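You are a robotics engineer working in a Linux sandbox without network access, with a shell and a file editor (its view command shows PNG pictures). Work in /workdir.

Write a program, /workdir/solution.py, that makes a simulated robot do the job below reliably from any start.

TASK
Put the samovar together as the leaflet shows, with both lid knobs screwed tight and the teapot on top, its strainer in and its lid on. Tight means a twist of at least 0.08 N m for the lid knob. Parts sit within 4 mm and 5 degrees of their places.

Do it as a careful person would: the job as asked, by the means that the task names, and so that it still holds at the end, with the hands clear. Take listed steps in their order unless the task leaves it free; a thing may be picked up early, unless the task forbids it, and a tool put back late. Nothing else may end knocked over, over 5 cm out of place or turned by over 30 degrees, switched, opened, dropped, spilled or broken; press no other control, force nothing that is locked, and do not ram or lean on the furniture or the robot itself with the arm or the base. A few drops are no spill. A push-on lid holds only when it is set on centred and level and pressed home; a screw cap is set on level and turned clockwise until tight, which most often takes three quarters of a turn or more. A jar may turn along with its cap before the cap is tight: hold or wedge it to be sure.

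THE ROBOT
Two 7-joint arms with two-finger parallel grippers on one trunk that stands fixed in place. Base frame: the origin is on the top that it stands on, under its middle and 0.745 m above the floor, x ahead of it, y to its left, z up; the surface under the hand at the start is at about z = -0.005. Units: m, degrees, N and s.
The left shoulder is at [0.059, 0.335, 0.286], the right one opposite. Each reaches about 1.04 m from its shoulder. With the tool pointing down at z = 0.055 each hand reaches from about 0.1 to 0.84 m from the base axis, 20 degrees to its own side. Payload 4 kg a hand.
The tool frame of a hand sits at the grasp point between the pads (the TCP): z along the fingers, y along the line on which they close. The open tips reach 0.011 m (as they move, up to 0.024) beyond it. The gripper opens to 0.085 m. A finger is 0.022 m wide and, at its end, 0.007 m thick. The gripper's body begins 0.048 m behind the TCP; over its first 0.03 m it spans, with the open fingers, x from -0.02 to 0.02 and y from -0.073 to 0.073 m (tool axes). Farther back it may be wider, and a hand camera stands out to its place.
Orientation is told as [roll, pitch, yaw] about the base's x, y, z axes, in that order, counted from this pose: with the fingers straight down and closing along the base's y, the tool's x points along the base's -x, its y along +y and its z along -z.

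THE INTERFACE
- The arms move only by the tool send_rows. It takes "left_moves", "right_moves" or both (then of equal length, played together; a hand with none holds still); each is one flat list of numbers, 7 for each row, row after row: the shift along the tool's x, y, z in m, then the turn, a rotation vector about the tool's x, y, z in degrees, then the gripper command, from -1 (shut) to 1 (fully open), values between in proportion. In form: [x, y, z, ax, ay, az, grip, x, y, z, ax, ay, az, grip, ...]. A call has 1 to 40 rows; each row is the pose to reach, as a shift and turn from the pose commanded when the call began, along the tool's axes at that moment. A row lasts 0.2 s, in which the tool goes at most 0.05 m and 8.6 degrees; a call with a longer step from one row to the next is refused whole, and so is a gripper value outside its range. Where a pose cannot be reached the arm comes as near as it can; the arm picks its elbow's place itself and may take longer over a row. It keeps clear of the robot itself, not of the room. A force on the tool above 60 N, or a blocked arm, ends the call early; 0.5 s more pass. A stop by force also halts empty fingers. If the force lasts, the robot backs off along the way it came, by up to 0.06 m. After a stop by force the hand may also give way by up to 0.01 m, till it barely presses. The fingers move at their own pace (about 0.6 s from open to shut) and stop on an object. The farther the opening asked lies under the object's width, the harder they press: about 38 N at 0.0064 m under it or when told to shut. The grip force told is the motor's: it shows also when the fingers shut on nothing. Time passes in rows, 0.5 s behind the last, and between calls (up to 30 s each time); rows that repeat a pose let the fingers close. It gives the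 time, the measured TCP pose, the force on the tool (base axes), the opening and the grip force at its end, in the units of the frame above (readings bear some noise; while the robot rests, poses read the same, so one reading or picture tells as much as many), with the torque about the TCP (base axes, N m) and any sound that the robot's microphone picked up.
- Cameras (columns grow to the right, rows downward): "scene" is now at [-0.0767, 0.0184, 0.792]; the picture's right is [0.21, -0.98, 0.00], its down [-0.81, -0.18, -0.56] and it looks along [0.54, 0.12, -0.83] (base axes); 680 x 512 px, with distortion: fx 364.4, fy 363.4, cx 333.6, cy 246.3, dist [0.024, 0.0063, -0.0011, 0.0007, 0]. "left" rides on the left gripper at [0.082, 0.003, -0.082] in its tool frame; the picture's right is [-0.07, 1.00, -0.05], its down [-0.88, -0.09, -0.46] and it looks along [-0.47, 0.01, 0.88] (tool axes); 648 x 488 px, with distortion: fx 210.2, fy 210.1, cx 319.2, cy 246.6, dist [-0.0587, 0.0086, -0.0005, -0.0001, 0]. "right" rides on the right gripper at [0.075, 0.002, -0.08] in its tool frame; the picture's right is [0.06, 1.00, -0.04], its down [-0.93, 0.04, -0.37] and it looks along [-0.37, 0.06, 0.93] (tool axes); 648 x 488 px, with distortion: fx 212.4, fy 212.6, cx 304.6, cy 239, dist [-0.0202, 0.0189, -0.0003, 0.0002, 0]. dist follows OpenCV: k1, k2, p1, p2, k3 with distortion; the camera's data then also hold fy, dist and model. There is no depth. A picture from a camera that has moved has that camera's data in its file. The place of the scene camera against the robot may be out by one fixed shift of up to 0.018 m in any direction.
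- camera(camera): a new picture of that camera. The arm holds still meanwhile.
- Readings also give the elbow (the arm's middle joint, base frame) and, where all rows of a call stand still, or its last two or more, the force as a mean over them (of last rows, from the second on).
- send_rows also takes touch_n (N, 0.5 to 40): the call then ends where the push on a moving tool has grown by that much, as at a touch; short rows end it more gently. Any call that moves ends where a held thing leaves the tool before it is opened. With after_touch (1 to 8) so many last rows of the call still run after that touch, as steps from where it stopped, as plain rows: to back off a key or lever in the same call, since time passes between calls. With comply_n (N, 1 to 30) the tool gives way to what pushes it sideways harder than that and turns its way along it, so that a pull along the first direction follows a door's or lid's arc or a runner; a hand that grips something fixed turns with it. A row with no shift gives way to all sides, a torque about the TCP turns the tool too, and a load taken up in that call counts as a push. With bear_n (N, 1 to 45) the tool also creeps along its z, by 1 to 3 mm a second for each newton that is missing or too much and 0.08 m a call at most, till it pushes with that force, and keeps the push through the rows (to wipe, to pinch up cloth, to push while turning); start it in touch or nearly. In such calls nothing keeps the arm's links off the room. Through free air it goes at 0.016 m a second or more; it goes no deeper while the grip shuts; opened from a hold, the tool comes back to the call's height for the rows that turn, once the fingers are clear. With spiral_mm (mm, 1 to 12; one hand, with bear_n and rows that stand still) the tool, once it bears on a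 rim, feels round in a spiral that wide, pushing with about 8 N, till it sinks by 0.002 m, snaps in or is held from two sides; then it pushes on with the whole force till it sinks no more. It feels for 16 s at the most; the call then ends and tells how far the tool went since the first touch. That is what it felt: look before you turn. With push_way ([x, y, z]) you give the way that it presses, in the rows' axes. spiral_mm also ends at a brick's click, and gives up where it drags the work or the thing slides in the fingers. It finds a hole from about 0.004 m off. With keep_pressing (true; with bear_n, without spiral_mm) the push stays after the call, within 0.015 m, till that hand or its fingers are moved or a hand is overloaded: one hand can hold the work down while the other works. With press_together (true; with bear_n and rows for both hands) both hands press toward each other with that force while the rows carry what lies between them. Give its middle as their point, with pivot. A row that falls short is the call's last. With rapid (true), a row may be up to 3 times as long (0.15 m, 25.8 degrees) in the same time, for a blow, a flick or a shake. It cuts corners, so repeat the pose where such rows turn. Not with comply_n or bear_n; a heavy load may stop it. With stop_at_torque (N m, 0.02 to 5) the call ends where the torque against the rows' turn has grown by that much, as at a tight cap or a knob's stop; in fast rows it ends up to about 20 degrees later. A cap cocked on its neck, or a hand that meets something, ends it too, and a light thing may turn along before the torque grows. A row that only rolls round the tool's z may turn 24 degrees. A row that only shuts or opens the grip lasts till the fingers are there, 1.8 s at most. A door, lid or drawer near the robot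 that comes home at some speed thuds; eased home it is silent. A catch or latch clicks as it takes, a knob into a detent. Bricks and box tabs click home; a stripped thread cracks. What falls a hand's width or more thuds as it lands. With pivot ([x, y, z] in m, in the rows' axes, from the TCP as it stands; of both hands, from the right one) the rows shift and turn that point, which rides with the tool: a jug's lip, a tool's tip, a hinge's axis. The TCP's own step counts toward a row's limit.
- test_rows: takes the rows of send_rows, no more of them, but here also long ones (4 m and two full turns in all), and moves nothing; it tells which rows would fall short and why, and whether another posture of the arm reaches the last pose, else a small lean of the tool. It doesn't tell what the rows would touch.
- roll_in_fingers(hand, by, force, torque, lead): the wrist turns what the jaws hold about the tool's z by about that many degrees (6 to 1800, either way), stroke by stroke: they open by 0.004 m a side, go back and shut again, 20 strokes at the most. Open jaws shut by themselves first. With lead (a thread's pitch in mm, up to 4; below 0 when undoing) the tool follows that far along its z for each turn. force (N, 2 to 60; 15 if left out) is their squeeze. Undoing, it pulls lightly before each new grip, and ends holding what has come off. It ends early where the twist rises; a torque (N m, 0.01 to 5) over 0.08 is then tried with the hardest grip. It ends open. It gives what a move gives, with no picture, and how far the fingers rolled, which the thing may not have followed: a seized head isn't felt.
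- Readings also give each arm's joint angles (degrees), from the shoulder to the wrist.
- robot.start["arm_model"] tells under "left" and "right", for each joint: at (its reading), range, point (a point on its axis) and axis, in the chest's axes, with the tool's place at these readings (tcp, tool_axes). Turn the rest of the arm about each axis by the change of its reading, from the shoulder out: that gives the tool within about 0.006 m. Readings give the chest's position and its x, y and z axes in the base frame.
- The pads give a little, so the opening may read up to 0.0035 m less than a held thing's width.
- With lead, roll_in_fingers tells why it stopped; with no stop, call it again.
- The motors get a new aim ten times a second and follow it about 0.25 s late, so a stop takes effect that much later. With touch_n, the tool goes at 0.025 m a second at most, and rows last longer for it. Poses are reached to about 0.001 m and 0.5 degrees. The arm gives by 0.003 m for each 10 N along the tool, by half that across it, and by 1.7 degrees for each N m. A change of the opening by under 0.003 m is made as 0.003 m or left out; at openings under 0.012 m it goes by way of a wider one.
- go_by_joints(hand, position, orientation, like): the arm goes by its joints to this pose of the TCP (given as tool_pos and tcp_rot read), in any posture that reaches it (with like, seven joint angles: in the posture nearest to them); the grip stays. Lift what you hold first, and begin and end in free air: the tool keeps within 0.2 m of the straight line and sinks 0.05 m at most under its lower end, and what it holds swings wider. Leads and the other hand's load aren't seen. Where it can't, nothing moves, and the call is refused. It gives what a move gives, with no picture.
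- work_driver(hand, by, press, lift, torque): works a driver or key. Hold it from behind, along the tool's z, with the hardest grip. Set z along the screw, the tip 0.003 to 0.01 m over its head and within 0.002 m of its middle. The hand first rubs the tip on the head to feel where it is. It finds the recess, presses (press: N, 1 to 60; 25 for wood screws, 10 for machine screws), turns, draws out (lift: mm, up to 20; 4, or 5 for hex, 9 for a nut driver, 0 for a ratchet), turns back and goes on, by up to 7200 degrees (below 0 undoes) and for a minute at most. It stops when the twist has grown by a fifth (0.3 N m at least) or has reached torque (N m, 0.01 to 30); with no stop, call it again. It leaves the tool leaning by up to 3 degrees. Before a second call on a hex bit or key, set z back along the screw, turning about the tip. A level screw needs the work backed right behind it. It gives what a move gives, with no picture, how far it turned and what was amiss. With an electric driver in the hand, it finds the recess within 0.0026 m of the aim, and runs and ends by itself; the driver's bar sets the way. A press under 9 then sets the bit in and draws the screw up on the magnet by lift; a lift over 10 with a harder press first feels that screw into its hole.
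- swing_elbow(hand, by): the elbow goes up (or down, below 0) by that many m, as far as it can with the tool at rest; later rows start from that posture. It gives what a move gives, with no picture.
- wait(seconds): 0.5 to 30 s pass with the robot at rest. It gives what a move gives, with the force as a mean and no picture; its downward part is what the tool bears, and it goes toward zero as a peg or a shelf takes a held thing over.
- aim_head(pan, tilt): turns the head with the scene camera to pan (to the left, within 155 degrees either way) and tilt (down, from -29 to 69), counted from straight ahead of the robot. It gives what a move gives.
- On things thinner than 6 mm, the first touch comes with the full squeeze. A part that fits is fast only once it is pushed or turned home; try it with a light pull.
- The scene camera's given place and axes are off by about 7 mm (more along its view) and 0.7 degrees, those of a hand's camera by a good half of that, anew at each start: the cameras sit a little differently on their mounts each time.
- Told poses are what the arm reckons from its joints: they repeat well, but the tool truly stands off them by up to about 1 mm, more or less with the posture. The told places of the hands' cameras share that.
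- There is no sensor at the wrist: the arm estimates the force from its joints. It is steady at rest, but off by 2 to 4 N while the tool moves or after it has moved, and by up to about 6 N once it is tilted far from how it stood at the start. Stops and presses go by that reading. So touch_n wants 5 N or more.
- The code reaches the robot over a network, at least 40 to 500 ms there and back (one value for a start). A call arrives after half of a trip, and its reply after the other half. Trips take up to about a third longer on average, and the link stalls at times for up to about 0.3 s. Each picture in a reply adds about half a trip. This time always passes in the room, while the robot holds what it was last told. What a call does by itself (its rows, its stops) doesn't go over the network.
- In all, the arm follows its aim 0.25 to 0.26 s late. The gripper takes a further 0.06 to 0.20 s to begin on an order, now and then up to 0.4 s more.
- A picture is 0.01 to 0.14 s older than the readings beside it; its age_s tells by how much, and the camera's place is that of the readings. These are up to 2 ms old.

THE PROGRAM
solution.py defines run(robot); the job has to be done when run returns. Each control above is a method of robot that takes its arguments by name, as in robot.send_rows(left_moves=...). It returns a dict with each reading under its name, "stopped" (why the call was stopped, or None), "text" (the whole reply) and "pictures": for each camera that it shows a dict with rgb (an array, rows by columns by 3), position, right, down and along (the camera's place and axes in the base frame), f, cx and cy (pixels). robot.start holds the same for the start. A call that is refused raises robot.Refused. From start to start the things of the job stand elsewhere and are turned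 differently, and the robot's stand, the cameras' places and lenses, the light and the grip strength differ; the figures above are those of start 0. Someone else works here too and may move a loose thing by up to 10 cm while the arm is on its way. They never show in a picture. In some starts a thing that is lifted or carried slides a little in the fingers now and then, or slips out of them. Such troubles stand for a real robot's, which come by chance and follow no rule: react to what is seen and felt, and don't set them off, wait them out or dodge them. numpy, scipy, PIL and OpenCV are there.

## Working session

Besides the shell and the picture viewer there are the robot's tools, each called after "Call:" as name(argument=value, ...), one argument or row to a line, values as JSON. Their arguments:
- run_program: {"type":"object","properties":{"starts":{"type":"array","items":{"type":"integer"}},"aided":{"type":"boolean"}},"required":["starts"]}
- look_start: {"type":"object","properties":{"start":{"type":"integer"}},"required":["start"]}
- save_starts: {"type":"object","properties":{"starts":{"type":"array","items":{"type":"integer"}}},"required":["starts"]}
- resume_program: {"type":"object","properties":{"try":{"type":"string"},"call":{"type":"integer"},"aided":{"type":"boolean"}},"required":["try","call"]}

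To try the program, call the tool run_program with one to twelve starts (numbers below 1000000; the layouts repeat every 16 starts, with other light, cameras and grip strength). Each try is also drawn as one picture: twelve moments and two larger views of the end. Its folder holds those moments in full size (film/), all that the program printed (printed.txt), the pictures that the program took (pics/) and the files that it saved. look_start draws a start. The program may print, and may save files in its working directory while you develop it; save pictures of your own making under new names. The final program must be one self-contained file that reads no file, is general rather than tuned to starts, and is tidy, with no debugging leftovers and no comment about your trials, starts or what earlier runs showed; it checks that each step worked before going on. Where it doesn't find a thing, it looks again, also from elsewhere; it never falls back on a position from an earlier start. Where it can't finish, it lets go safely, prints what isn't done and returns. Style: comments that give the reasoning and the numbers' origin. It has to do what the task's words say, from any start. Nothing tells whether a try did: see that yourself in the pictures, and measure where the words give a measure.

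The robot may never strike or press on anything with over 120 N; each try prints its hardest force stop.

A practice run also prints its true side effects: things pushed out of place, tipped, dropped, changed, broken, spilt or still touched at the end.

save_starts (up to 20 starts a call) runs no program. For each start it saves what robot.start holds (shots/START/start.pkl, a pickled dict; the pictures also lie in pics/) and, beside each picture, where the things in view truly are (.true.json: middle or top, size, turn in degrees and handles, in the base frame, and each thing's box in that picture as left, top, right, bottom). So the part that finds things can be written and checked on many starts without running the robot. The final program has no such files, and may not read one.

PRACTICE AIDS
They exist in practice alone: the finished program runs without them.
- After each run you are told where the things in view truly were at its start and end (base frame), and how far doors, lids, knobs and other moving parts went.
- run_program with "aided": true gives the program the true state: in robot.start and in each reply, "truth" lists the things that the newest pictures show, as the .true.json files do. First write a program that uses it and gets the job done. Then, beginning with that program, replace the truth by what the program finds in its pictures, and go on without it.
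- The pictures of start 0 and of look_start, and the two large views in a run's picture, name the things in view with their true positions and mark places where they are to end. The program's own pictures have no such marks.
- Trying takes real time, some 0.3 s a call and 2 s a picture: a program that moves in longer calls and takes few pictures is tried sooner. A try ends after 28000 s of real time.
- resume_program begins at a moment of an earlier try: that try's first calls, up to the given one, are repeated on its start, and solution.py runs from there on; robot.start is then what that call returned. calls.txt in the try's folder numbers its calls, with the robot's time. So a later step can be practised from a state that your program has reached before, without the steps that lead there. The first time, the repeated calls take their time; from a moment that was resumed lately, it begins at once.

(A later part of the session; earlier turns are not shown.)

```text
 right t 49.4 [0.3638, 0.1082, 0.3252] [4.8, 37.9, 138.0] F [-0.2, -1.6, -1.3] T [-0.03, 0.14, 0.17] w 0.0851 0.0 q [  74   45    4   48   30  106 -111] None {}
right 0 pull 0.0 [ 0.4296 -0.014   0.3373] [  34.   26.    0.   69.   10.   88. -152.]
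 right t 57.4 [0.4288, -0.0144, 0.337] [7.7, 6.8, 6.3] F [0.3, -1.6, -0.5] T [0.21, 0.19, 0.21] w 0.0851 0.0 q [  4  38 -63  67  23  91 127] None {}
right 0.08 pull 0.0 [ 0.5127 -0.0196  0.325 ] [  17.   47.    0.   43.   33.  109. -110.]
 right t 60.2 [0.512, -0.0195, 0.3251] [-4.5, 37.6, -48.6] F [-1.1, 0.4, 1.7] T [0.03, -0.17, 0.12] w 0.0851 0.0 q [  2  55 -53  42   3 103  92] None {}
right 0.25 pull 0.03 [0.2768 0.248  0.3363] [ 69.  52.   0.  20.  -0. 110.   0.]
 right t 63.7 [0.2758, 0.2483, 0.3364] [0.0, -2.0, -110.8] F [-1.2, -2.7, 0.4] T [0.26, -0.25, 0.24] w 0.0851 0.1 q [ 66  53 -22  20  19 111  -4] None {}

start 3: the program ran to its end; ended at 67 s after 29 calls; force stops 0; side effects: none; picture: runs/016_start3/film.png
truly, at the start (base frame, m): tap handle middle [0.553, 0.068, 0.032], turned 119.0 degrees; samovar lid middle [0.657, -0.214, 0.018], turned -42.0 degrees; samovar crown middle [0.324, 0.173, 0.025], turned 128.0 degrees; dotted teapot middle [0.235, 0.049, 0.036], turned 121.0 degrees; tea strainer middle [0.573, -0.126, 0.02], turned -147.0 degrees; teapot lid middle [0.141, 0.271, 0.006], turned -133.0 degrees; lid knob middle [0.692, 0.001, 0.013], turned -144.0 degrees; lid knob middle [0.791, -0.116, 0.013], turned 132.0 degrees; samovar leaflet middle [0.446, -0.411, 0.124], turned 134.0 degrees; samovar body middle [0.437, -0.033, 0.08], turned 141.0 degrees; wooden block middle [0.436, 0.133, 0.01], turned -129.0 degrees; blue board middle [0.452, -0.014, -0.004], turned 141.0 degrees
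truly, at the end (base frame, m): tap handle middle [0.553, 0.068, 0.032], turned 119.0 degrees; samovar lid middle [0.657, -0.214, 0.018], turned -42.0 degrees; samovar crown middle [0.324, 0.173, 0.025], turned 128.0 degrees; dotted teapot middle [0.235, 0.049, 0.036], turned 121.0 degrees; tea strainer middle [0.573, -0.126, 0.02], turned -147.0 degrees; teapot lid middle [0.141, 0.271, 0.006], turned -133.0 degrees; lid knob middle [0.692, 0.001, 0.013], turned -144.0 degrees; lid knob middle [0.791, -0.116, 0.013], turned 132.0 degrees; gherkin middle [0.114, -0.587, 0.16], turned -109.0 degrees; gherkin middle [0.101, -0.614, 0.159], turned -149.0 degrees; open gherkin jar middle [0.094, -0.594, 0.171], turned 171.0 degrees; gherkin middle [0.087, -0.575, 0.162], turned -69.0 degrees; gherkin middle [0.075, -0.601, 0.157], turned 171.0 degrees; samovar leaflet middle [0.446, -0.411, 0.124], turned 134.0 degrees
0.58, 0.3999] [-0.3, 0.0, 134.8] F [2.5, 1.1, -1.2] T [-0.02, 0.35, 0.03] w 0.0852 0.1 q [-53   5  -7  85   0  91   1] None {}
left -0.25 pull 0.0 [ 0.5265 -0.069   0.325 ] [-41.  20.   0.  89.  -0.  37.   0.]
 left t 19.7 [0.5268, -0.0684, 0.3249] [0.1, 34.0, 139.4] F [0.3, -0.3, 0.2] T [0.0, 0.19, -0.03] w 0.0852 0.1 q [ 28  21 -18  88  12  38  -9] None {}
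left -0.08 pull 0.06 [0.5782 0.1155 0.325 ] [ -6.  50.   0.  39. -34. 110. 108.]
 left t 23.2 [0.5782, 0.1162, 0.3247] [4.6, 37.5, 61.2] F [-0.1, 0.3, -2.1] T [-0.02, 0.05, -0.03] w 0.0852 0.1 q [ -7  55 -48  38   0 105  93] None {}
left 0 pull 0.0 [ 0.4063 -0.0209  0.3383] [ -52.   27.    0.   67.   10.   89. -152.]
 left t 31.5 [0.406, -0.0203, 0.3381] [7.7, 6.5, -79.6] F [1.8, 0.1, -0.1] T [0.12, 0.34, 0.01] w 0.0852 0.1 q [  57   26    9   68    6   88 -149] None {}
left 0.08 pull 0.0 [ 0.2645 -0.0902  0.325 ] [ -83.   36.    0.   65.   30.  103. -120.]
 left t 34.1 [0.2638, -0.09, 0.325] [-4.5, 37.6, -143.9] F [0.3, -0.2, -0.1] T [0.11, 0.21, -0.04] w 0.0852 0.0 q [  83   36   -1   65   31  102 -120] None {}
left 0.25 pull 0.0 [0.2964 0.1068 0.3373] [-43.   4.   0.  97.   0.  81.  -0.]
 left t 37.4 [0.2968, 0.1072, 0.3374] [0.0, -1.8, 136.5] F [0.7, 0.7, 0.4] T [-0.02, 0.17, 0.06] w 0.0852 0.0 q [ 28   4 -16  97   1  81  -1] None {}
right -0.25 pull 0.0 [ 0.4942 -0.2125  0.325 ] [ 15.  -2.   0. 115.  -0.  33.   0.]
 right t 44.5 [0.4941, -0.2121, 0.3247] [0.2, 34.1, -164.8] F [-0.4, -1.6, -0.7] T [0.18, -0.36, -0.06] w 0.0852 0.1 q [-19  -1 -33 114  -1  32   2] None {}
right -0.08 pull 0.0 [0.4162 0.0844 0.325 ] [ 66.  47.   0.  44. -33. 108. 110.]
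 right t 47.8 [0.4158, 0.0848, 0.3254] [4.5, 38.0, 132.2] F [-1.2, -1.6, -2.1] T [-0.08, -0.33, 0.17] w 0.0852 0.0 q [  66   47   -1   44   34  108 -111] None {}
right 0 pull 0.0 [ 0.4509 -0.0602  0.3383] [  28.   24.    0.   71.   10.   87. -152.]
 right t 55.2 [0.4508, -0.0604, 0.3382] [7.7, 6.6, 0.7] F [2.2, 0.8, -0.9] T [0.07, 0.5, 0.06] w 0.0852 0.0 q [ -6  39 -71  70  27  92 123] None {}
right 0.08 pull 0.0 [ 0.5156 -0.0898  0.325 ] [  10.   42.    0.   53.   32.  105. -115.]
 right t 57.7 [0.5163, -0.0896, 0.3245] [-5.1, 37.6, -54.4] F [1.5, 0.5, 0.9] T [-0.01, 0.3, 0.25] w 0.0852 0.0 q [-10  53 -60  51   6 100  90] None {}
right 0.25 pull 0.0 [0.2783 0.1924 0.3373] [67. 39.  0. 45. -0. 98.  0.]
 right t 60.9 [0.2779, 0.1928, 0.3376] [0.2, -2.2, -112.8] F [1.7, -0.2, -0.1] T [0.0, 0.09, -0.05] w 0.0852 0.1 q [ 56  42 -32  44  21 100 -11] None {}

start 4: the program ran to its end; ended at 64 s after 28 calls; force stops 0; side effects: none; picture: runs/016_start4/film.png
truly, at the start (base frame, m): tap handle middle [0.575, 0.045, 0.032], turned -48.0 degrees; samovar lid middle [0.567, -0.243, 0.018], turned -20.0 degrees; samovar crown middle [0.388, 0.23, 0.025], turned -110.0 degrees; dotted teapot middle [0.19, 0.118, 0.036], turned -40.0 degrees; tea strainer middle [0.299, 0.31, 0.02], turned -148.0 degrees; teapot lid middle [0.646, -0.064, 0.015], turned 11.0 degrees; lid knob middle [0.55, 0.073, 0.013], turned -120.0 degrees; lid knob middle [0.736, -0.207, 0.013], turned 127.0 degrees; samovar body middle [0.428, -0.025, 0.08], turned 132.0 degrees; blue board middle [0.446, -0.009, -0.004], turned 132.0 degrees; wooden block middle [0.455, 0.139, 0.01], turned -138.0 degrees
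truly, at the end (base frame, m): tap handle middle [0.575, 0.045, 0.032], turned -48.0 degrees; samovar lid middle [0.567, -0.243, 0.018], turned -20.0 degrees; samovar crown middle [0.388, 0.23, 0.025], turned -110.0 degrees; dotted teapot middle [0.19, 0.118, 0.036], turned -40.0 degrees; tea strainer middle [0.299, 0.31, 0.02], turned -148.0 degrees; teapot lid middle [0.646, -0.064, 0.015], turned 11.0 degrees; lid knob middle [0.55, 0.073, 0.013], turned -120.0 degrees; lid knob middle [0.736, -0.207, 0.013], turned 127.0 degrees; samovar leaflet middle [0.391, -0.42, 0.124], turned 127.0 degrees; gherkin middle [-0.005, -0.548, 0.159], turned -98.0 degrees; gherkin middle [-0.017, -0.521, 0.16], turned -58.0 degrees; open gherkin jar middle [-0.024, -0.541, 0.171], turned -138.0 degrees; gherkin middle [-0.031, -0.56, 0.157], turned -138.0 degrees; gherkin middle [-0.044, -0.534, 0.162], turned -18.0 degrees
t t 11.3 [0.3001, -0.5795, 0.3995] [0.1, 0.0, 134.7] F [2.0, 0.8, -1.2] T [-0.09, 0.49, 0.02] w 0.0851 0.1 q [-2  4 49 86 -3 91  6] None {}
left -0.25 pull 0.0 [ 0.499  -0.0863  0.325 ] [-43.  19.   0.  90.   0.  37.  -0.]
 left t 16.8 [0.4991, -0.0867, 0.3241] [0.1, 33.9, 136.5] F [1.8, 0.7, -0.3] T [0.09, 0.2, -0.29] w 0.0851 0.0 q [37 19 -9 90  6 37 -4] None {}
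left -0.08 pull 0.06 [0.5675 0.11   0.325 ] [ -6.  48.   0.  41. -34. 109. 109.]
 left t 20.2 [0.567, 0.1104, 0.3257] [4.6, 37.9, 59.9] F [3.7, -0.7, 1.1] T [0.16, 0.56, -0.27] w 0.0851 0.2 q [ -4  51 -34  41 -11 105  99] None {}
left 0 pull 0.0 [ 0.4003 -0.0158  0.3383] [ -52.   25.    0.   69.   10.   88. -152.]
 left t 27.9 [0.4003, -0.016, 0.3383] [7.8, 6.9, -79.8] F [2.6, 0.6, 0.0] T [0.03, 0.59, -0.11] w 0.0851 0.0 q [  66   26   24   69    0   88 -144] None {}
left 0.08 pull 0.0 [ 0.2707 -0.0795  0.325 ] [ -82.   35.    0.   66.   30.  102. -121.]
 left t 30.7 [0.2708, -0.0793, 0.3241] [-4.6, 37.9, -142.4] F [0.9, 2.3, 0.8] T [-0.34, 0.26, -0.32] w 0.0851 0.1 q [  88   35   12   67   25  100 -116] None {}
left 0.25 pull 0.0 [0.3223 0.1462 0.3373] [-35.   3.   0.  98.  -0.  81.   0.]
 left t 34.1 [0.3225, 0.1468, 0.3369] [0.1, -2.1, 145.0] F [2.0, 0.9, 1.3] T [-0.04, 0.36, 0.01] w 0.0851 0.0 q [39  3  5 98  0 81  1] None {}
right -0.25 pull 0.0 [ 0.4602 -0.2321  0.325 ] [ 14.  -7.   0. 120.   0.  33.  -0.]
 right t 40.7 [0.4599, -0.2317, 0.3249] [-0.1, 34.0, -166.5] F [2.0, -0.6, -1.5] T [0.38, 0.24, -0.03] w 0.0851 0.1 q [ 32  -8  16 120   6  33  -6] None {}
right -0.08 pull 0.0 [0.4005 0.0796 0.325 ] [ 68.  45.   0.  48. -33. 107. 112.]
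 right t 43.9 [0.4, 0.0799, 0.3251] [4.4, 37.6, 132.6] F [0.4, -0.2, 2.0] T [0.22, 0.08, 0.11] w 0.0851 0.0 q [  80   46   33   49   12  102 -101] None {}
right 0 pull 0.0 [ 0.4456 -0.0552  0.3383] [  29.   24.    0.   71.   10.   87. -153.]
 right t 51.7 [0.4457, -0.0551, 0.3386] [7.9, 6.8, 1.3] F [-0.3, -1.6, 1.2] T [0.28, 0.03, -0.02] w 0.0851 0.0 q [ 12  26 -28  71   2  86 143] None {}
right 0.08 pull 0.0 [ 0.5201 -0.0738  0.325 ] [  11.   44.    0.   50.   32.  106. -113.]
 right t 54.3 [0.5199, -0.0739, 0.325] [-4.8, 37.7, -53.6] F [0.5, -0.6, 1.9] T [0.0, 0.09, -0.14] w 0.0851 0.1 q [  3  45 -20  50 -20 103 106] None {}
right 0.25 pull 0.0 [0.2998 0.2256 0.3373] [ 67.  48.   0.  28.   0. 106.  -0.]
 right t 57.6 [0.2985, 0.2259, 0.3376] [0.1, -1.9, -113.2] F [1.5, 0.5, 1.5] T [-0.04, 0.29, -0.05] w 0.0851 0.1 q [ 67  48   3  28  -2 106   1] None {}

start 5: the program ran to its end; ended at 67 s after 28 calls; force stops 0; side effects: none; picture: runs/016_start5/film.png
truly, at the start (base frame, m): tap handle middle [0.462, 0.138, 0.036], turned -128.0 degrees; samovar lid middle [0.585, -0.199, 0.022], turned -98.0 degrees; samovar crown middle [0.335, 0.207, 0.029], turned -56.0 degrees; dotted teapot middle [0.197, 0.084, 0.04], turned -172.0 degrees; tea strainer middle [0.141, 0.149, 0.023], turned -112.0 degrees; teapot lid middle [0.757, -0.123, 0.018], turned -110.0 degrees; lid knob middle [0.56, 0.055, 0.016], turned 35.0 degrees; lid knob middle [0.544, 0.152, 0.007], turned 68.0 degrees; samovar body middle [0.415, -0.034, 0.084], turned 137.0 degrees; blue board middle [0.432, -0.017, -0.001], turned 137.0 degrees; wooden block middle [0.426, 0.132, 0.014], turned -133.0 degrees
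truly, at the end (base frame, m): tap handle middle [0.462, 0.138, 0.036], turned -128.0 degrees; samovar lid middle [0.585, -0.199, 0.022], turned -98.0 degrees; samovar crown middle [0.335, 0.207, 0.029], turned -56.0 degrees; dotted teapot middle [0.197, 0.084, 0.04], turned -172.0 degrees; tea strainer middle [0.141, 0.149, 0.023], turned -112.0 degrees; teapot lid middle [0.757, -0.123, 0.018], turned -110.0 degrees; lid knob middle [0.56, 0.055, 0.016], turned 35.0 degrees; lid knob middle [0.544, 0.152, 0.007], turned 68.0 degrees; gherkin middle [0.036, -0.597, 0.162], turned -93.0 degrees; samovar leaflet middle [0.396, -0.471, 0.127], turned 120.0 degrees; gherkin middle [0.021, -0.572, 0.164], turned -53.0 degrees; open gherkin jar middle [0.016, -0.592, 0.174], turned -133.0 degrees; gherkin middle [0.011, -0.612, 0.161], turned -133.0 degrees; gherkin middle [-0.004, -0.587, 0.165], turned -13.0 degrees
.5801, 0.4003] [0.1, 0.1, 134.9] F [-1.4, 0.8, 0.1] T [-0.01, -0.3, 0.12] w 0.0852 0.0 q [-7  4 44 86 -3 91  5] None {}
left -0.25 pull 0.0 [ 0.4996 -0.08    0.325 ] [-43.  18.   0.  91.  -0.  37.   0.]
 left t 17.1 [0.4997, -0.0803, 0.3246] [-0.1, 33.9, 136.9] F [0.4, 1.6, 0.1] T [-0.16, 0.32, -0.06] w 0.0852 0.0 q [ 34  19 -13  91   8  37  -6] None {}
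left -0.08 pull 0.06 [0.5609 0.1059 0.325 ] [ -7.  47.   0.  43. -33. 108. 110.]
 left t 20.7 [0.5608, 0.106, 0.3254] [4.7, 37.5, 59.1] F [1.6, 0.2, -0.4] T [0.01, 0.26, -0.31] w 0.0852 0.1 q [ -5  52 -40  42  -7 104  97] None {}
left 0 pull 0.0 [ 0.3862 -0.0225  0.3413] [ -54.   25.    0.   69.   10.   88. -152.]
 left t 28.7 [0.3866, -0.0229, 0.341] [7.8, 6.7, -81.2] F [-0.4, -0.9, -2.5] T [0.26, -0.13, -0.06] w 0.0852 0.0 q [  64   25   18   70    3   88 -146] None {}
left 0.08 pull 0.0 [ 0.2452 -0.086   0.325 ] [ -85.   34.    0.   67.   30.  102. -122.]
 left t 31.6 [0.2455, -0.0865, 0.3244] [-4.6, 37.7, -145.3] F [-1.3, -2.0, 0.8] T [0.44, 0.16, -0.01] w 0.0852 0.0 q [  89   34    6   67   27  101 -119] None {}
left 0.25 pull 0.0 [0.2881 0.1172 0.3403] [-43.   2.   0.  99.  -0.  82.   0.]
 left t 35.1 [0.2882, 0.1175, 0.3396] [0.1, -2.2, 137.0] F [1.6, -1.4, 0.8] T [0.1, 0.25, 0.09] w 0.0852 0.0 q [41  2 -2 98  0 82  0] None {}
right -0.25 pull 0.0 [ 0.4623 -0.2268  0.325 ] [ 14.  -6.   0. 119.  -0.  33.   0.]
 right t 42.2 [0.462, -0.2263, 0.3252] [0.2, 33.8, -165.6] F [-1.3, -1.0, -2.3] T [0.07, -0.5, 0.18] w 0.0852 0.1 q [ 23  -7   8 119   3  34  -3] None {}
right -0.08 pull 0.0 [0.3907 0.076  0.325 ] [ 69.  43.   0.  51. -32. 106. 113.]
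 right t 45.4 [0.3907, 0.0762, 0.3259] [4.4, 38.1, 132.9] F [-0.1, -1.1, 0.1] T [0.11, 0.05, 0.2] w 0.0852 0.0 q [  80   44   28   52   17  102 -104] None {}
right 0 pull 0.0 [ 0.4319 -0.0632  0.3413] [  29.   22.    0.   74.   10.   87. -153.]
 right t 53.5 [0.4315, -0.0634, 0.3417] [7.7, 6.7, 1.7] F [-0.2, 0.6, -0.4] T [-0.08, -0.1, 0.18] w 0.0852 0.1 q [  8  25 -34  73   3  86 142] None {}
right 0.08 pull 0.0 [ 0.5027 -0.085   0.325 ] [  11.   41.    0.   56.   32.  105. -116.]
 right t 56.2 [0.5024, -0.0849, 0.3247] [-4.8, 37.4, -52.7] F [-2.2, -0.6, -1.1] T [0.17, -0.38, 0.06] w 0.0852 0.0 q [  0  43 -25  55 -18 101 107] None {}
right 0.25 pull 0.0 [0.2685 0.2031 0.3403] [ 69.  40.   0.  42.   0. 100.  -0.]
 right t 59.5 [0.2676, 0.2028, 0.3403] [0.2, -2.2, -111.5] F [-0.3, -0.5, -0.8] T [0.05, -0.14, 0.22] w 0.0852 0.0 q [ 68  40  -3  42   2 100  -1] None {}

start 6: the program ran to its end; ended at 70 s after 29 calls; force stops 0; side effects: none; picture: runs/016_start6/film.png
truly, at the start (base frame, m): tap handle middle [0.61, 0.011, 0.033], turned 154.0 degrees; samovar lid middle [0.654, -0.284, 0.019], turned 50.0 degrees; samovar crown middle [0.343, 0.234, 0.026], turned -176.0 degrees; dotted teapot middle [0.228, 0.092, 0.037], turned -34.0 degrees; tea strainer middle [0.77, -0.107, 0.02], turned 22.0 degrees; teapot lid middle [0.152, 0.208, 0.015], turned 9.0 degrees; lid knob middle [0.605, -0.064, 0.013], turned -127.0 degrees; lid knob middle [0.558, -0.157, 0.013], turned -122.0 degrees; samovar body middle [0.424, -0.026, 0.081], turned 137.0 degrees; wooden block middle [0.435, 0.14, 0.011], turned -133.0 degrees; blue board middle [0.44, -0.008, -0.004], turned 137.0 degrees; samovar leaflet middle [0.428, -0.45, 0.124],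 turned 148.0 degrees
truly, at the end (base frame, m): tap handle middle [0.61, 0.011, 0.033], turned 154.0 degrees; samovar lid middle [0.654, -0.284, 0.019], turned 50.0 degrees; samovar crown middle [0.343, 0.234, 0.026], turned -176.0 degrees; dotted teapot middle [0.228, 0.092, 0.037], turned -34.0 degrees; tea strainer middle [0.77, -0.107, 0.02], turned 22.0 degrees; teapot lid middle [0.152, 0.208, 0.015], turned 9.0 degrees; lid knob middle [0.605, -0.064, 0.013], turned -127.0 degrees; lid knob middle [0.558, -0.157, 0.013], turned -122.0 degrees; gherkin middle [0.025, -0.587, 0.161], turned -101.0 degrees; gherkin middle [0.016, -0.615, 0.159], turned -141.0 degrees; samovar leaflet middle [0.428, -0.45, 0.124], turned 148.0 degrees; open gherkin jar middle [0.007, -0.597, 0.171], turned 179.0 degrees; gherkin middle [-0.003, -0.578, 0.162], turned -61.0 degrees; gherkin middle [-0.012, -0.606, 0.158], turned 179.0 degrees
 0.4001] [-0.2, -0.2, 135.1] F [0.1, 0.2, -0.5] T [-0.11, -0.05, 0.01] w 0.0852 0.0 q [-22   4  28  86  -2  91   4] None {}
left -0.25 pull 0.0 [ 0.5059 -0.0729  0.325 ] [-42.  18.   0.  91.   0.  37.  -0.]
 left t 20.2 [0.5056, -0.0728, 0.3248] [-0.3, 34.0, 138.0] F [1.4, 0.7, 0.5] T [-0.01, 0.26, -0.15] w 0.0852 0.0 q [ 28  20 -20  91  14  37 -11] None {}
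left -0.08 pull 0.06 [0.5653 0.1163 0.325 ] [ -6.  47.   0.  43. -33. 109. 110.]
 left t 23.9 [0.5652, 0.1171, 0.3247] [4.9, 37.7, 60.6] F [-0.4, 0.5, -1.0] T [-0.15, -0.07, 0.0] w 0.0852 0.2 q [ -9  54 -49  42   0 104  93] None {}
left 0 pull 0.0 [ 0.3943 -0.0146  0.3383] [ -52.   25.    0.   70.   10.   88. -152.]
 left t 31.8 [0.3943, -0.0147, 0.3387] [7.8, 6.6, -79.8] F [1.0, 3.2, 0.7] T [-0.42, 0.17, 0.0] w 0.0852 0.0 q [  58   25   10   70    6   87 -149] None {}
left 0.08 pull 0.0 [ 0.2568 -0.0806  0.325 ] [ -84.   34.    0.   67.   30.  102. -122.]
 left t 34.9 [0.2569, -0.0812, 0.3247] [-4.8, 37.5, -143.4] F [2.6, 3.2, 0.4] T [-0.5, 0.46, 0.14] w 0.0852 0.0 q [  82   35   -3   67   31  103 -122] None {}
left 0.25 pull 0.0 [0.2978 0.1281 0.3373] [-40.   2.   0.  99.  -0.  81.  -0.]
 left t 38.4 [0.2977, 0.1282, 0.3369] [0.0, -1.9, 139.9] F [1.4, 1.6, 0.8] T [-0.3, 0.25, 0.05] w 0.0852 0.1 q [ 30   2 -10  99   0  81   0] None {}
right -0.25 pull 0.0 [ 0.4707 -0.2195  0.325 ] [ 15.  -5.   0. 118.  -0.  33.   0.]
 right t 45.6 [0.4696, -0.2187, 0.3249] [0.1, 34.0, -164.8] F [-1.3, -1.1, 0.7] T [0.15, -0.09, 0.29] w 0.0852 0.1 q [ 10  -5  -5 118  -1  33   1] None {}
right -0.08 pull 0.0 [0.3978 0.0843 0.325 ] [ 68.  45.   0.  47. -33. 107. 112.]
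 right t 49.1 [0.3975, 0.0851, 0.3247] [4.6, 38.0, 133.7] F [-1.1, 0.5, -0.4] T [0.02, -0.13, 0.07] w 0.0852 0.1 q [  75   45   18   48   23  104 -106] None {}
right 0 pull 0.0 [ 0.44   -0.0542  0.3383] [  29.   23.    0.   72.   10.   87. -153.]
 right t 57.1 [0.4398, -0.0536, 0.3374] [7.6, 6.8, 1.9] F [0.3, -2.0, 0.8] T [0.23, 0.02, 0.07] w 0.0852 0.2 q [  4  30 -46  71  11  87 136] None {}
right 0.08 pull 0.0 [ 0.5105 -0.0762  0.325 ] [  12.   42.    0.   52.   32.  106. -114.]
 right t 59.8 [0.5107, -0.0761, 0.3245] [-4.6, 37.6, -52.5] F [1.2, -0.1, 0.3] T [0.04, 0.16, 0.2] w 0.0852 0.1 q [ -2  47 -36  52 -10 100 101] None {}
right 0.25 pull 0.0 [0.277  0.2119 0.3373] [ 68.  43.   0.  38.  -0. 101.   0.]
 right t 63.3 [0.2762, 0.2119, 0.3363] [0.0, -2.2, -111.7] F [-1.0, 0.0, 1.4] T [0.0, -0.26, 0.13] w 0.0852 0.0 q [ 65  43 -11  38   7 102  -3] None {}

start 7: the program ran to its end; ended at 73 s after 28 calls; force stops 0; side effects: none; picture: runs/016_start7/film.png
truly, at the start (base frame, m): tap handle middle [0.45, 0.318, 0.038], turned -154.0 degrees; samovar lid middle [0.764, 0.062, 0.024], turned 70.0 degrees; samovar crown middle [0.325, 0.238, 0.031], turned -115.0 degrees; dotted teapot middle [0.247, 0.113, 0.042], turned -178.0 degrees; tea strainer middle [0.196, 0.308, 0.025], turned 76.0 degrees; teapot lid middle [0.856, 0.256, 0.02], turned 41.0 degrees; lid knob middle [0.643, 0.259, 0.018], turned -152.0 degrees; lid knob middle [0.787, 0.28, 0.018], turned -129.0 degrees; samovar body middle [0.51, 0.133, 0.086], turned 175.0 degrees; wooden block middle [0.417, 0.271, 0.016], turned -95.0 degrees; blue board middle [0.512, 0.157, 0.001], turned 175.0 degrees
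truly, at the end (base frame, m): tap handle middle [0.45, 0.318, 0.038], turned -154.0 degrees; samovar lid middle [0.764, 0.062, 0.024], turned 70.0 degrees; samovar crown middle [0.325, 0.238, 0.031], turned -115.0 degrees; dotted teapot middle [0.247, 0.113, 0.042], turned -178.0 degrees; tea strainer middle [0.196, 0.308, 0.025], turned 76.0 degrees; teapot lid middle [0.856, 0.256, 0.02], turned 41.0 degrees; lid knob middle [0.643, 0.259, 0.018], turned -152.0 degrees; lid knob middle [0.787, 0.28, 0.018], turned -129.0 degrees; gherkin middle [0.518, -0.561, 0.167], turned 25.0 degrees; gherkin middle [0.529, -0.533, 0.166], turned -15.0 degrees; open gherkin jar middle [0.537, -0.552, 0.176], turned -95.0 degrees; tin lid middle [0.467, -0.667, 0.121], turned -95.0 degrees; gherkin middle [0.545, -0.571, 0.163], turned -95.0 degrees; gherkin middle [0.556, -0.544, 0.164], turned -55.0 degrees
  3] None {}
 right t 12.1 [0.2992, -0.5797, 0.4] [-0.3, 0.3, 135.0] F [-1.9, -0.3, 1.0] T [0.09, -0.17, 0.02] w 0.0851 0.0 q [ 5  5 58 87 -4 91  7] None {}
left -0.25 pull 0.0 [0.6092 0.1774 0.325 ] [-16.  14.   0.  97.   0.  35.  -0.]
 left t 16.5 [0.6091, 0.1775, 0.3249] [0.0, 33.8, 164.7] F [-0.6, 0.7, 0.7] T [-0.05, 0.07, -0.01] w 0.0851 0.1 q [10 15 -8 96  4 35 -4] None {}
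left -0.08 pull 0.03 [0.6113 0.3312 0.325 ] [ 17.  48.   0.  42. -34. 109. 110.]
 left t 20.5 [0.6114, 0.3311, 0.325] [4.3, 37.6, 83.3] F [-0.8, -0.2, -0.3] T [-0.06, -0.05, 0.27] w 0.0851 0.1 q [-29  52 -39  42  -7 104  97] None {}
left 0 pull 0.0 [0.4716 0.1347 0.3433] [ -32.   21.    0.   74.   10.   87. -153.]
 left t 28.8 [0.4717, 0.1348, 0.3433] [7.8, 6.5, -59.1] F [0.5, -0.5, 0.3] T [0.22, -0.03, 0.01] w 0.0851 0.0 q [  43   21   17   75    4   86 -148] None {}
left 0.08 pull 0.0 [0.3512 0.0054 0.325 ] [ -68.   32.    0.   71.   29.  101. -124.]
 left t 32.4 [0.3515, 0.0047, 0.3248] [-4.5, 37.8, -126.3] F [-0.2, -1.0, 0.8] T [0.15, -0.12, -0.04] w 0.0851 0.1 q [  68   32    1   71   29  101 -123] None {}
left 0.25 pull 0.0 [0.3056 0.147  0.3423] [-37.   1.   0.  99.   0.  82.   0.]
 left t 36.6 [0.3056, 0.1471, 0.3424] [-0.2, -1.8, 143.5] F [-0.4, -1.4, 1.2] T [0.44, -0.13, 0.06] w 0.0851 0.2 q [27  1 -9 99  0 82  0] None {}
right -0.25 pull 0.0 [0.6298 0.0481 0.325 ] [34. 29.  0. 74. -0. 43.  0.]
 right t 46.0 [0.6302, 0.0483, 0.325] [0.4, 33.9, -146.3] F [1.3, 0.8, 1.5] T [-0.26, 0.3, -0.2] w 0.0851 0.1 q [ 49  30  26  75 -21  45  14] None {}
right -0.08 pull 0.18 [0.3318 0.155  0.325 ] [ 78.  49.   0.  40. -34. 109. 109.]
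 right t 50.1 [0.3311, 0.1547, 0.3251] [4.5, 37.7, 144.1] F [-2.3, 1.0, 1.0] T [-0.1, -0.18, 0.09] w 0.0851 0.1 q [ 95  54  57  42  -5 104 -90] None {}
right 0 pull 0.03 [0.4972 0.0892 0.3433] [  39.   47.    0.   29.   10.  106. -147.]
 right t 58.5 [0.4971, 0.0886, 0.3439] [7.8, 6.7, 8.9] F [-0.5, -0.6, -0.3] T [0.08, 0.16, 0.04] w 0.0851 0.0 q [ 39  47   2  29 -12 106 148] None {}
right 0.08 pull 0.09 [ 0.5145 -0.0225  0.325 ] [  17.   47.    0.   43.   33.  109. -110.]
 right t 61.8 [0.5148, -0.0231, 0.325] [-4.5, 37.5, -49.1] F [0.2, -0.2, 0.7] T [0.09, 0.04, 0.13] w 0.0851 0.1 q [ 18  47   3  43 -35 109 111] None {}
right 0.25 pull 0.0 [0.2827 0.2282 0.3423] [ 68.  47.   0.  29.  -0. 106.   0.]
 right t 65.5 [0.2827, 0.2282, 0.3421] [0.2, -2.0, -111.9] F [-1.1, -0.8, -0.3] T [-0.01, -0.15, 0.13] w 0.0851 0.0 q [ 75  47  27  30 -20 108   7] None {}

start 8: the program ran to its end; ended at 66 s after 28 calls; force stops 0; side effects: none; picture: runs/016_start8/film.png
truly, at the start (base frame, m): tap handle middle [0.249, 0.358, 0.023], turned 147.0 degrees; samovar lid middle [0.754, 0.089, 0.018], turned -35.0 degrees; samovar crown middle [0.28, 0.244, 0.025], turned 151.0 degrees; dotted teapot middle [0.276, 0.077, 0.036], turned -114.0 degrees; tea strainer middle [0.855, 0.303, 0.019], turned -130.0 degrees; teapot lid middle [0.122, 0.2, 0.005], turned -116.0 degrees; lid knob middle [0.478, 0.298, 0.012], turned 144.0 degrees; lid knob middle [0.536, 0.315, 0.012], turned -150.0 degrees; samovar body middle [0.519, 0.145, 0.08], turned 177.0 degrees; blue board middle [0.52, 0.169, -0.005], turned 177.0 degrees; wooden block middle [0.421, 0.28, 0.01], turned -93.0 degrees
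truly, at the end (base frame, m): tap handle middle [0.249, 0.358, 0.023], turned 147.0 degrees; samovar lid middle [0.754, 0.089, 0.018], turned -35.0 degrees; samovar crown middle [0.28, 0.244, 0.025], turned 151.0 degrees; dotted teapot middle [0.276, 0.077, 0.036], turned -114.0 degrees; tea strainer middle [0.855, 0.303, 0.019], turned -130.0 degrees; teapot lid middle [0.122, 0.2, 0.005], turned -116.0 degrees; lid knob middle [0.478, 0.298, 0.012], turned 144.0 degrees; lid knob middle [0.536, 0.315, 0.012], turned -150.0 degrees; gherkin middle [0.546, -0.548, 0.161], turned 27.0 degrees; tin lid middle [0.498, -0.656, 0.115], turned -93.0 degrees; gherkin middle [0.556, -0.521, 0.16], turned -13.0 degrees; open gherkin jar middle [0.564, -0.539, 0.17], turned -93.0 degrees; gherkin middle [0.573, -0.558, 0.157], turned -93.0 degrees; gherkin middle [0.583, -0.531, 0.158], turned -53.0 degrees
   4] None {}
 right t 11.8 [0.3001, -0.5793, 0.3995] [-0.2, -0.2, 135.0] F [3.7, 2.7, 0.3] T [0.1, 0.34, 0.02] w 0.0851 0.0 q [ 7  6 61 86 -5 91  8] None {}
left -0.25 pull 0.0 [0.6166 0.1934 0.325 ] [-14.  15.   0.  96.  -0.  35.   0.]
 left t 15.9 [0.6166, 0.1929, 0.325] [-0.1, 33.9, 166.5] F [1.7, 4.0, -0.2] T [-0.38, 0.33, -0.32] w 0.0851 0.1 q [13 15 -1 96  1 36 -1] None {}
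left -0.08 pull 0.03 [0.6141 0.3464 0.325 ] [ 19.  48.   0.  41. -34. 109. 109.]
 left t 19.5 [0.6139, 0.3467, 0.3253] [4.6, 37.6, 85.0] F [-0.8, 0.1, 0.6] T [0.2, -0.02, 0.18] w 0.0851 0.1 q [-28  51 -30  40 -13 105 100] None {}
left 0 pull 0.0 [0.4802 0.1456 0.3373] [ -30.   22.    0.   75.   10.   86. -153.]
 left t 27.0 [0.4798, 0.146, 0.3373] [7.7, 6.7, -57.5] F [-0.4, 1.1, 1.3] T [0.07, 0.0, 0.08] w 0.0851 0.0 q [  46   22   25   75    1   85 -145] None {}
left 0.08 pull 0.0 [0.3635 0.0124 0.325 ] [ -66.   33.    0.   70.   29.  101. -123.]
 left t 29.8 [0.3634, 0.0125, 0.3248] [-4.6, 37.5, -124.4] F [-1.8, 2.2, 2.1] T [-0.32, -0.04, -0.19] w 0.0851 0.0 q [  72   33   10   71   25   99 -120] None {}
left 0.25 pull 0.0 [0.3139 0.1515 0.3363] [-35.   2.   0.  99.  -0.  81.   0.]
 left t 33.4 [0.3141, 0.1514, 0.3363] [0.1, -1.8, 145.0] F [0.9, -0.1, 1.9] T [0.01, 0.16, 0.0] w 0.0851 0.0 q [ 34   2  -1 100   0  81   0] None {}
right -0.25 pull 0.0 [0.6396 0.0669 0.325 ] [34. 32.  0. 70.  0. 45. -0.]
 right t 42.6 [0.6391, 0.0677, 0.3253] [0.2, 34.1, -145.5] F [1.3, 0.7, 0.5] T [0.15, 0.15, 0.03] w 0.0851 0.0 q [ 50  33  28  71 -24  47  15] None {}
right -0.08 pull 0.21 [0.3179 0.1476 0.325 ] [ 79.  46.   0.  45. -33. 108. 111.]
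 right t 46.2 [0.317, 0.1477, 0.3243] [4.6, 37.8, 144.6] F [0.6, -2.5, -1.3] T [0.27, 0.04, 0.22] w 0.0851 0.1 q [ 98  53  61  47  -7 103 -89] None {}
right 0 pull 0.03 [0.5054 0.1011 0.3373] [  39.   51.    0.   22.   11.  108. -146.]
 right t 53.7 [0.5056, 0.1014, 0.3393] [7.8, 6.7, 9.1] F [0.2, -0.6, 0.7] T [-0.03, 0.06, -0.01] w 0.0851 0.1 q [ 39  51   3  22 -13 109 147] None {}
right 0.08 pull 0.09 [ 0.522  -0.0134  0.325 ] [  18.   49.    0.   39.   34.  110. -108.]
 right t 56.3 [0.5216, -0.0135, 0.3269] [-4.4, 37.8, -49.1] F [-0.1, 2.5, 0.6] T [-0.22, -0.13, 0.34] w 0.0851 0.1 q [ 18  49   2  39 -35 110 109] None {}
right 0.25 pull 0.0 [0.2906 0.2313 0.3363] [ 68.  48.   0.  27.  -0. 107.   0.]
 right t 59.5 [0.2892, 0.2317, 0.3383] [0.0, -1.6, -112.2] F [-0.7, -1.4, 0.5] T [0.18, -0.03, -0.11] w 0.0851 0.0 q [ 74  48  25  29 -19 107   6] None {}

start 9: the program ran to its end; ended at 71 s after 29 calls; force stops 0; side effects: none; picture: runs/016_start9/film.png
truly, at the start (base frame, m): tap handle middle [0.576, -0.058, 0.035], turned -137.0 degrees; samovar lid middle [0.541, -0.33, 0.021], turned -46.0 degrees; samovar crown middle [0.307, 0.187, 0.028], turned -4.0 degrees; dotted teapot middle [0.157, 0.092, 0.039], turned -50.0 degrees; tea strainer middle [0.176, 0.258, 0.022], turned -39.0 degrees; teapot lid middle [0.657, -0.153, 0.017], turned -63.0 degrees; lid knob middle [0.505, 0.04, 0.015], turned 135.0 degrees; lid knob middle [0.703, -0.212, 0.015], turned 91.0 degrees; samovar body middle [0.353, -0.06, 0.083], turned 130.0 degrees; wooden block middle [0.383, 0.104, 0.013], turned -140.0 degrees; blue board middle [0.371, -0.044, -0.002], turned 130.0 degrees
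truly, at the end (base frame, m): tap handle middle [0.576, -0.058, 0.035], turned -137.0 degrees; samovar lid middle [0.541, -0.33, 0.021], turned -46.0 degrees; samovar crown middle [0.307, 0.187, 0.028], turned -4.0 degrees; dotted teapot middle [0.157, 0.092, 0.039], turned -50.0 degrees; tea strainer middle [0.176, 0.258, 0.022], turned -39.0 degrees; teapot lid middle [0.657, -0.153, 0.017], turned -63.0 degrees; lid knob middle [0.505, 0.04, 0.015], turned 135.0 degrees; lid knob middle [0.703, -0.212, 0.015], turned 91.0 degrees; samovar leaflet middle [0.371, -0.497, 0.126], turned 128.0 degrees
-0.5797, 0.4002] [-0.1, 0.0, 135.1] F [-0.1, 0.6, -1.0] T [-0.15, 0.12, 0.12] w 0.0852 0.0 q [-15   4  35  86  -2  91   5] None {}
left -0.25 pull 0.0 [ 0.4308 -0.1145  0.325 ] [-50.  15.   0.  95.   0.  36.  -0.]
 left t 20.7 [0.43, -0.1153, 0.325] [-0.2, 33.8, 129.9] F [2.6, -0.6, 1.5] T [0.67, 0.44, -0.19] w 0.0852 0.0 q [ 14  23 -51  94  34  41 -28] None {}
left -0.08 pull 0.03 [0.5338 0.0389 0.325 ] [-15.  49.   0.  40. -34. 109. 109.]
 left t 24.2 [0.5329, 0.0389, 0.325] [4.4, 37.8, 51.6] F [2.3, 0.9, 2.4] T [0.29, 0.29, 0.23] w 0.0852 0.1 q [ -3  63 -79  40  25 106  82] None {}
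left 0 pull 0.0 [ 0.3248 -0.0436  0.3403] [ -61.   22.    0.   74.   10.   87. -153.]
 left t 32.2 [0.3244, -0.0442, 0.3401] [7.7, 6.6, -88.8] F [-1.0, 0.4, -1.5] T [0.18, 0.01, 0.11] w 0.0852 0.1 q [  49   23  -20   74   17   88 -159] None {}
left 0.08 pull 0.0 [ 0.1767 -0.089   0.325 ] [ -94.   32.    0.   71.   29.  101. -124.]
 left t 35.1 [0.1763, -0.0886, 0.3252] [-4.7, 37.8, -152.5] F [0.4, -2.3, 0.0] T [0.45, 0.11, 0.03] w 0.0852 0.1 q [  78   35  -30   70   41  108 -134] None {}
left 0.25 pull 0.0 [0.2441 0.1064 0.3393] [-51.  -1.   0. 102.  -0.  81.   0.]
 left t 38.7 [0.2438, 0.1065, 0.3394] [0.0, -1.9, 129.2] F [-1.0, -1.5, 2.1] T [0.35, -0.06, 0.01] w 0.0852 0.0 q [-27  20 -98 100  19  85 -24] None {}
right -0.25 pull 0.0 [ 0.3772 -0.2664  0.325 ] [ 11. -21.   0. 129.   0.  38.  -0.]
 right t 45.5 [0.3771, -0.2663, 0.3255] [0.0, 34.1, -168.8] F [2.3, 0.3, -1.1] T [-0.11, 0.29, -0.1] w 0.0852 0.0 q [ 15 -21   2 129   3  38  -3] None {}
right -0.08 pull 0.0 [0.3207 0.0409 0.325 ] [ 74.  34.   0.  68. -30. 102. 122.]
 right t 49.0 [0.3199, 0.0408, 0.325] [4.5, 37.8, 133.9] F [0.6, 1.1, -1.0] T [-0.26, 0.19, -0.39] w 0.0852 0.1 q [  76   34    2   68   29  102 -121] None {}
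right 0 pull 0.0 [ 0.3729 -0.0901  0.3403] [  30.   13.    0.   86.   10.   83. -155.]
 right t 57.5 [0.3729, -0.0904, 0.3405] [7.8, 6.4, 4.1] F [0.7, -0.8, -2.6] T [0.0, 0.06, 0.01] w 0.0852 0.1 q [-11  22 -59  85   8  83 137] None {}
right 0.08 pull 0.0 [ 0.4563 -0.0969  0.325 ] [  11.   35.    0.   66.   30.  102. -121.]
 right t 60.2 [0.4569, -0.097, 0.3247] [-4.7, 37.7, -49.0] F [-0.8, -0.1, -1.2] T [-0.11, 0.09, 0.08] w 0.0852 0.0 q [-10  42 -44  65  -8  96 103] None {}
right 0.25 pull 0.0 [0.2263 0.1983 0.3393] [73. 37.  0. 49.  0. 97. -0.]
 right t 63.5 [0.2262, 0.1985, 0.3387] [0.1, -2.1, -107.4] F [0.2, 0.4, -1.1] T [-0.2, 0.0, -0.19] w 0.0852 0.1 q [ 65  38 -18  48  11  97  -6] None {}

start 10: the program ran to its end; ended at 69 s after 29 calls; force stops 0; side effects: none; picture: runs/016_start10/film.png
truly, at the start (base frame, m): tap handle middle [0.511, 0.085, 0.031], turned 52.0 degrees; samovar lid middle [0.597, -0.215, 0.017], turned 60.0 degrees; samovar crown middle [0.373, 0.2, 0.024], turned 174.0 degrees; dotted teapot middle [0.167, 0.072, 0.035], turned 134.0 degrees; tea strainer middle [0.718, -0.174, 0.019], turned 101.0 degrees; teapot lid middle [0.186, 0.201, 0.014], turned 78.0 degrees; lid knob middle [0.591, 0.013, 0.011], turned 145.0 degrees; lid knob middle [0.718, -0.126, 0.011], turned -122.0 degrees; samovar body middle [0.409, -0.064, 0.079], turned 140.0 degrees; blue board middle [0.425, -0.046, -0.005], turned 140.0 degrees; samovar leaflet middle [0.436, -0.464, 0.123], turned 142.0 degrees; wooden block middle [0.413, 0.102, 0.009], turned -130.0 degrees
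truly, at the end (base frame, m): tap handle middle [0.511, 0.085, 0.031], turned 52.0 degrees; samovar lid middle [0.597, -0.215, 0.017], turned 60.0 degrees; samovar crown middle [0.373, 0.2, 0.024], turned 174.0 degrees; dotted teapot middle [0.167, 0.072, 0.035], turned 134.0 degrees; tea strainer middle [0.718, -0.174, 0.019], turned 101.0 degrees; teapot lid middle [0.186, 0.201, 0.014], turned 78.0 degrees; lid knob middle [0.591, 0.013, 0.011], turned 145.0 degrees; lid knob middle [0.718, -0.126, 0.011], turned -122.0 degrees; gherkin middle [0.054, -0.643, 0.158], turned -90.0 degrees; gherkin middle [0.037, -0.618, 0.159], turned -50.0 degrees; open gherkin jar middle [0.033, -0.638, 0.169], turned -130.0 degrees; gherkin middle [0.029, -0.659, 0.156], turned -130.0 degrees; gherkin middle [0.013, -0.634, 0.161], turned -10.0 degrees; samovar leaflet middle [0.436, -0.464, 0.123], turned 142.0 degrees
3] [0.1, 0.0, 135.0] F [0.6, 0.8, -0.4] T [-0.16, 0.0, -0.05] w 0.0853 0.0 q [-33   4  14  85  -1  91   3] None {}
left -0.25 pull 0.0 [ 0.5031 -0.0973  0.325 ] [-44.  20.   0.  88.   0.  38.  -0.]
 left t 19.9 [0.5032, -0.0975, 0.325] [0.0, 33.9, 136.0] F [0.6, -2.5, -0.4] T [0.63, -0.19, 0.24] w 0.0853 0.1 q [ 34  21 -14  88  10  38  -8] None {}
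left -0.08 pull 0.06 [0.5631 0.0774 0.325 ] [-10.  50.   0.  38. -34. 110. 108.]
 left t 23.5 [0.5633, 0.0775, 0.3252] [4.7, 37.8, 57.1] F [-1.0, -0.3, -1.3] T [0.27, -0.3, 0.19] w 0.0853 0.1 q [ -1  55 -42  36  -4 106  95] None {}
left 0 pull 0.0 [ 0.3789 -0.0492  0.3373] [ -56.   27.    0.   67.   10.   89. -152.]
 left t 31.2 [0.3794, -0.0489, 0.3375] [7.8, 6.7, -84.4] F [-1.1, -1.8, -0.8] T [0.38, -0.23, 0.26] w 0.0853 0.0 q [  63   27   13   67    4   88 -147] None {}
left 0.08 pull 0.0 [ 0.2273 -0.1091  0.325 ] [ -88.   36.    0.   64.   30.  103. -120.]
 left t 34.0 [0.2272, -0.1089, 0.324] [-4.5, 37.8, -148.8] F [-0.3, -3.5, 0.0] T [0.53, -0.13, 0.34] w 0.0853 0.1 q [  89   36    2   64   29  102 -119] None {}
left 0.25 pull 0.0 [0.2669 0.0732 0.3363] [-51.   4.   0.  97.  -0.  81.   0.]
 left t 37.6 [0.2666, 0.0736, 0.3358] [-0.2, -1.9, 128.8] F [-0.8, -1.8, -1.4] T [0.6, -0.11, 0.33] w 0.0853 0.1 q [ 41   5 -11  96   1  81  -1] None {}
right -0.25 pull 0.0 [ 0.4627 -0.2408  0.325 ] [ 13.  -7.   0. 120.  -0.  33.   0.]
 right t 45.3 [0.4628, -0.2402, 0.3249] [0.3, 34.0, -167.3] F [-0.5, -0.8, -1.0] T [0.16, -0.12, 0.25] w 0.0853 0.0 q [ -4  -7 -14 119  -4  33   4] None {}
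right -0.08 pull 0.0 [0.3927 0.0541 0.325 ] [ 67.  41.   0.  55. -32. 105. 115.]
 right t 48.8 [0.3924, 0.0543, 0.325] [4.8, 37.7, 130.9] F [-0.5, 0.2, 2.1] T [0.12, 0.17, 0.17] w 0.0853 0.1 q [  69   41    4   55   29  104 -114] None {}
right 0 pull 0.0 [ 0.4231 -0.0921  0.3373] [  26.   18.    0.   80.   10.   85. -154.]
 right t 56.7 [0.4233, -0.092, 0.3376] [7.5, 6.7, -0.6] F [-0.7, 1.9, -1.0] T [-0.23, -0.22, 0.07] w 0.0853 0.1 q [-11  30 -63  78  17  86 130] None {}
right 0.08 pull 0.0 [ 0.4892 -0.1209  0.325 ] [   7.   37.    0.   62.   31.  103. -119.]
 right t 59.3 [0.4893, -0.1209, 0.3246] [-5.1, 37.6, -54.3] F [-1.2, 1.7, -1.2] T [-0.05, -0.28, -0.05] w 0.0853 0.0 q [-14  46 -50  61  -3  97  98] None {}
right 0.25 pull 0.0 [0.2528 0.1643 0.3363] [69. 33.  0. 56. -0. 93.  0.]
 right t 62.7 [0.253, 0.1645, 0.3362] [0.0, -2.0, -111.2] F [-0.5, 0.3, -0.2] T [0.02, -0.17, 0.06] w 0.0853 0.1 q [ 57  35 -24  56  13  94  -8] None {}

start 11: the program ran to its end; ended at 62 s after 26 calls; force stops 0; side effects: none; picture: runs/016_start11/film.png
truly, at the start (base frame, m): tap handle middle [0.525, 0.119, 0.038], turned -172.0 degrees; samovar lid middle [0.6, -0.2, 0.024], turned 57.0 degrees; samovar crown middle [0.382, 0.269, 0.031], turned 8.0 degrees; dotted teapot middle [0.223, 0.119, 0.042], turned 124.0 degrees; tea strainer middle [0.755, -0.141, 0.026], turned -130.0 degrees; teapot lid middle [0.279, 0.331, 0.021], turned 46.0 degrees; lid knob middle [0.664, 0.053, 0.012], turned 16.0 degrees; lid knob middle [0.704, -0.077, 0.019], turned 103.0 degrees; samovar body middle [0.425, -0.014, 0.086], turned 138.0 degrees; wooden block middle [0.434, 0.152, 0.016], turned -132.0 degrees; blue board middle [0.441, 0.003, 0.002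], turned 138.0 degrees
truly, at the end (base frame, m): tap handle middle [0.525, 0.119, 0.038], turned -172.0 degrees; samovar lid middle [0.6, -0.2, 0.024], turned 57.0 degrees; samovar crown middle [0.382, 0.269, 0.031], turned 8.0 degrees; dotted teapot middle [0.223, 0.119, 0.042], turned 124.0 degrees; tea strainer middle [0.755, -0.141, 0.026], turned -130.0 degrees; teapot lid middle [0.279, 0.331, 0.021], turned 46.0 degrees; lid knob middle [0.664, 0.053, 0.012], turned 16.0 degrees; lid knob middle [0.704, -0.077, 0.019], turned 103.0 degrees; gherkin middle [0.051, -0.581, 0.165], turned -92.0 degrees; gherkin middle [0.035, -0.556, 0.166], turned -52.0 degrees; open gherkin jar middle [0.031, -0.576, 0.176], turned -132.0 degrees; gherkin middle [0.026, -0.596, 0.163], turned -132.0 degrees; gherkin middle [0.01, -0.571, 0.168], turned -12.0 degrees; samovar leaflet middle [0.463, -0.447, 0.13], turned 143.0 degrees
 left t 7.2 [0.3002, 0.5797, 0.3999] [0.1, 0.2, -134.9] F [0.9, 0.1, -0.9] T [-0.03, 0.12, 0.05] w 0.0852 0.0 q [ 83  -5 128  86   4  90   0] None {}
 right t 15.0 [0.3, -0.5798, 0.3997] [0.0, -0.2, 134.8] F [-0.6, -0.4, 0.5] T [0.17, -0.11, -0.02] w 0.0852 0.1 q [-18   4  31  86  -2  91   4] None {}
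left -0.25 pull 0.0 [ 0.5081 -0.0607  0.325 ] [-41.  17.   0.  92.  -0.  36.   0.]
 left t 20.4 [0.5079, -0.0617, 0.3253] [-0.1, 34.1, 138.8] F [0.6, 1.1, 0.3] T [-0.14, 0.19, -0.07] w 0.0852 0.0 q [176 -28 115  94  45  45 -33] None {}
left -0.08 pull 0.06 [0.5642 0.1295 0.325 ] [ -4.  46.   0.  45. -33. 108. 111.]
 left t 24.0 [0.5646, 0.1296, 0.3258] [4.3, 37.7, 60.9] F [0.8, 0.3, 0.5] T [-0.03, 0.09, -0.01] w 0.0852 0.1 q [162 -66  86  47  35 108  76] None {}
left 0 pull 0.0 [ 0.3954 -0.0043  0.3443] [ -51.   24.    0.   70.   10.   88. -152.]
the left arm stopped: the arm fell short
left 0.08 pull 0.0 [ 0.259  -0.0727  0.325 ] [ -83.   34.    0.   68.   30.  102. -122.]
the left arm stopped: the arm fell short
left 0.25 pull 0.0 [0.2964 0.1365 0.3433] [-39.   1.   0.  99.   0.  82.  -0.]
 left t 31.1 [0.2963, 0.1375, 0.3431] [-0.1, -2.0, 140.8] F [2.2, -0.1, 0.5] T [0.06, 0.35, 0.01] w 0.0852 0.0 q [151 -37  68 101  33  96 -46] None {}
right -0.25 pull 0.0 [ 0.4756 -0.2085  0.325 ] [ 16.  -4.   0. 117.  -0.  33.   0.]
 right t 38.1 [0.4756, -0.2081, 0.3256] [0.0, 33.9, -163.8] F [0.4, 1.4, -1.6] T [-0.07, -0.14, -0.22] w 0.0852 0.1 q [ 13  -4  -3 117   0  33   0] None {}
right -0.08 pull 0.0 [0.3972 0.0946 0.325 ] [ 69.  46.   0.  45. -33. 108. 111.]
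 right t 41.5 [0.3967, 0.0945, 0.3255] [4.8, 37.8, 134.5] F [-1.0, 0.1, 0.1] T [0.06, -0.05, -0.03] w 0.0852 0.2 q [  79   47   28   46   16  104 -102] None {}
right 0 pull 0.0 [ 0.4418 -0.0432  0.3443] [  30.   24.    0.   69.   10.   89. -152.]
 right t 49.4 [0.4414, -0.0431, 0.3442] [7.9, 6.6, 2.7] F [2.5, -1.9, 1.4] T [0.3, 0.38, 0.13] w 0.0852 0.1 q [ 10  28 -37  69   6  88 139] None {}
right 0.08 pull 0.0 [ 0.5122 -0.0645  0.325 ] [  13.   43.    0.   51.   32.  106. -113.]
 right t 52.0 [0.5118, -0.0649, 0.3245] [-4.7, 37.6, -51.9] F [3.1, -2.5, 2.7] T [0.08, 0.29, 0.04] w 0.0852 0.2 q [  2  46 -28  50 -15 102 103] None {}
right 0.25 pull 0.0 [0.2746 0.2199 0.3433] [ 69.  44.   0.  34.   0. 104.  -0.]
 right t 55.4 [0.2743, 0.2194, 0.3435] [0.1, -2.2, -111.4] F [1.6, -1.3, -0.4] T [0.3, 0.24, -0.05] w 0.0852 0.1 q [ 67  44  -4  34   3 104  -1] None {}
```

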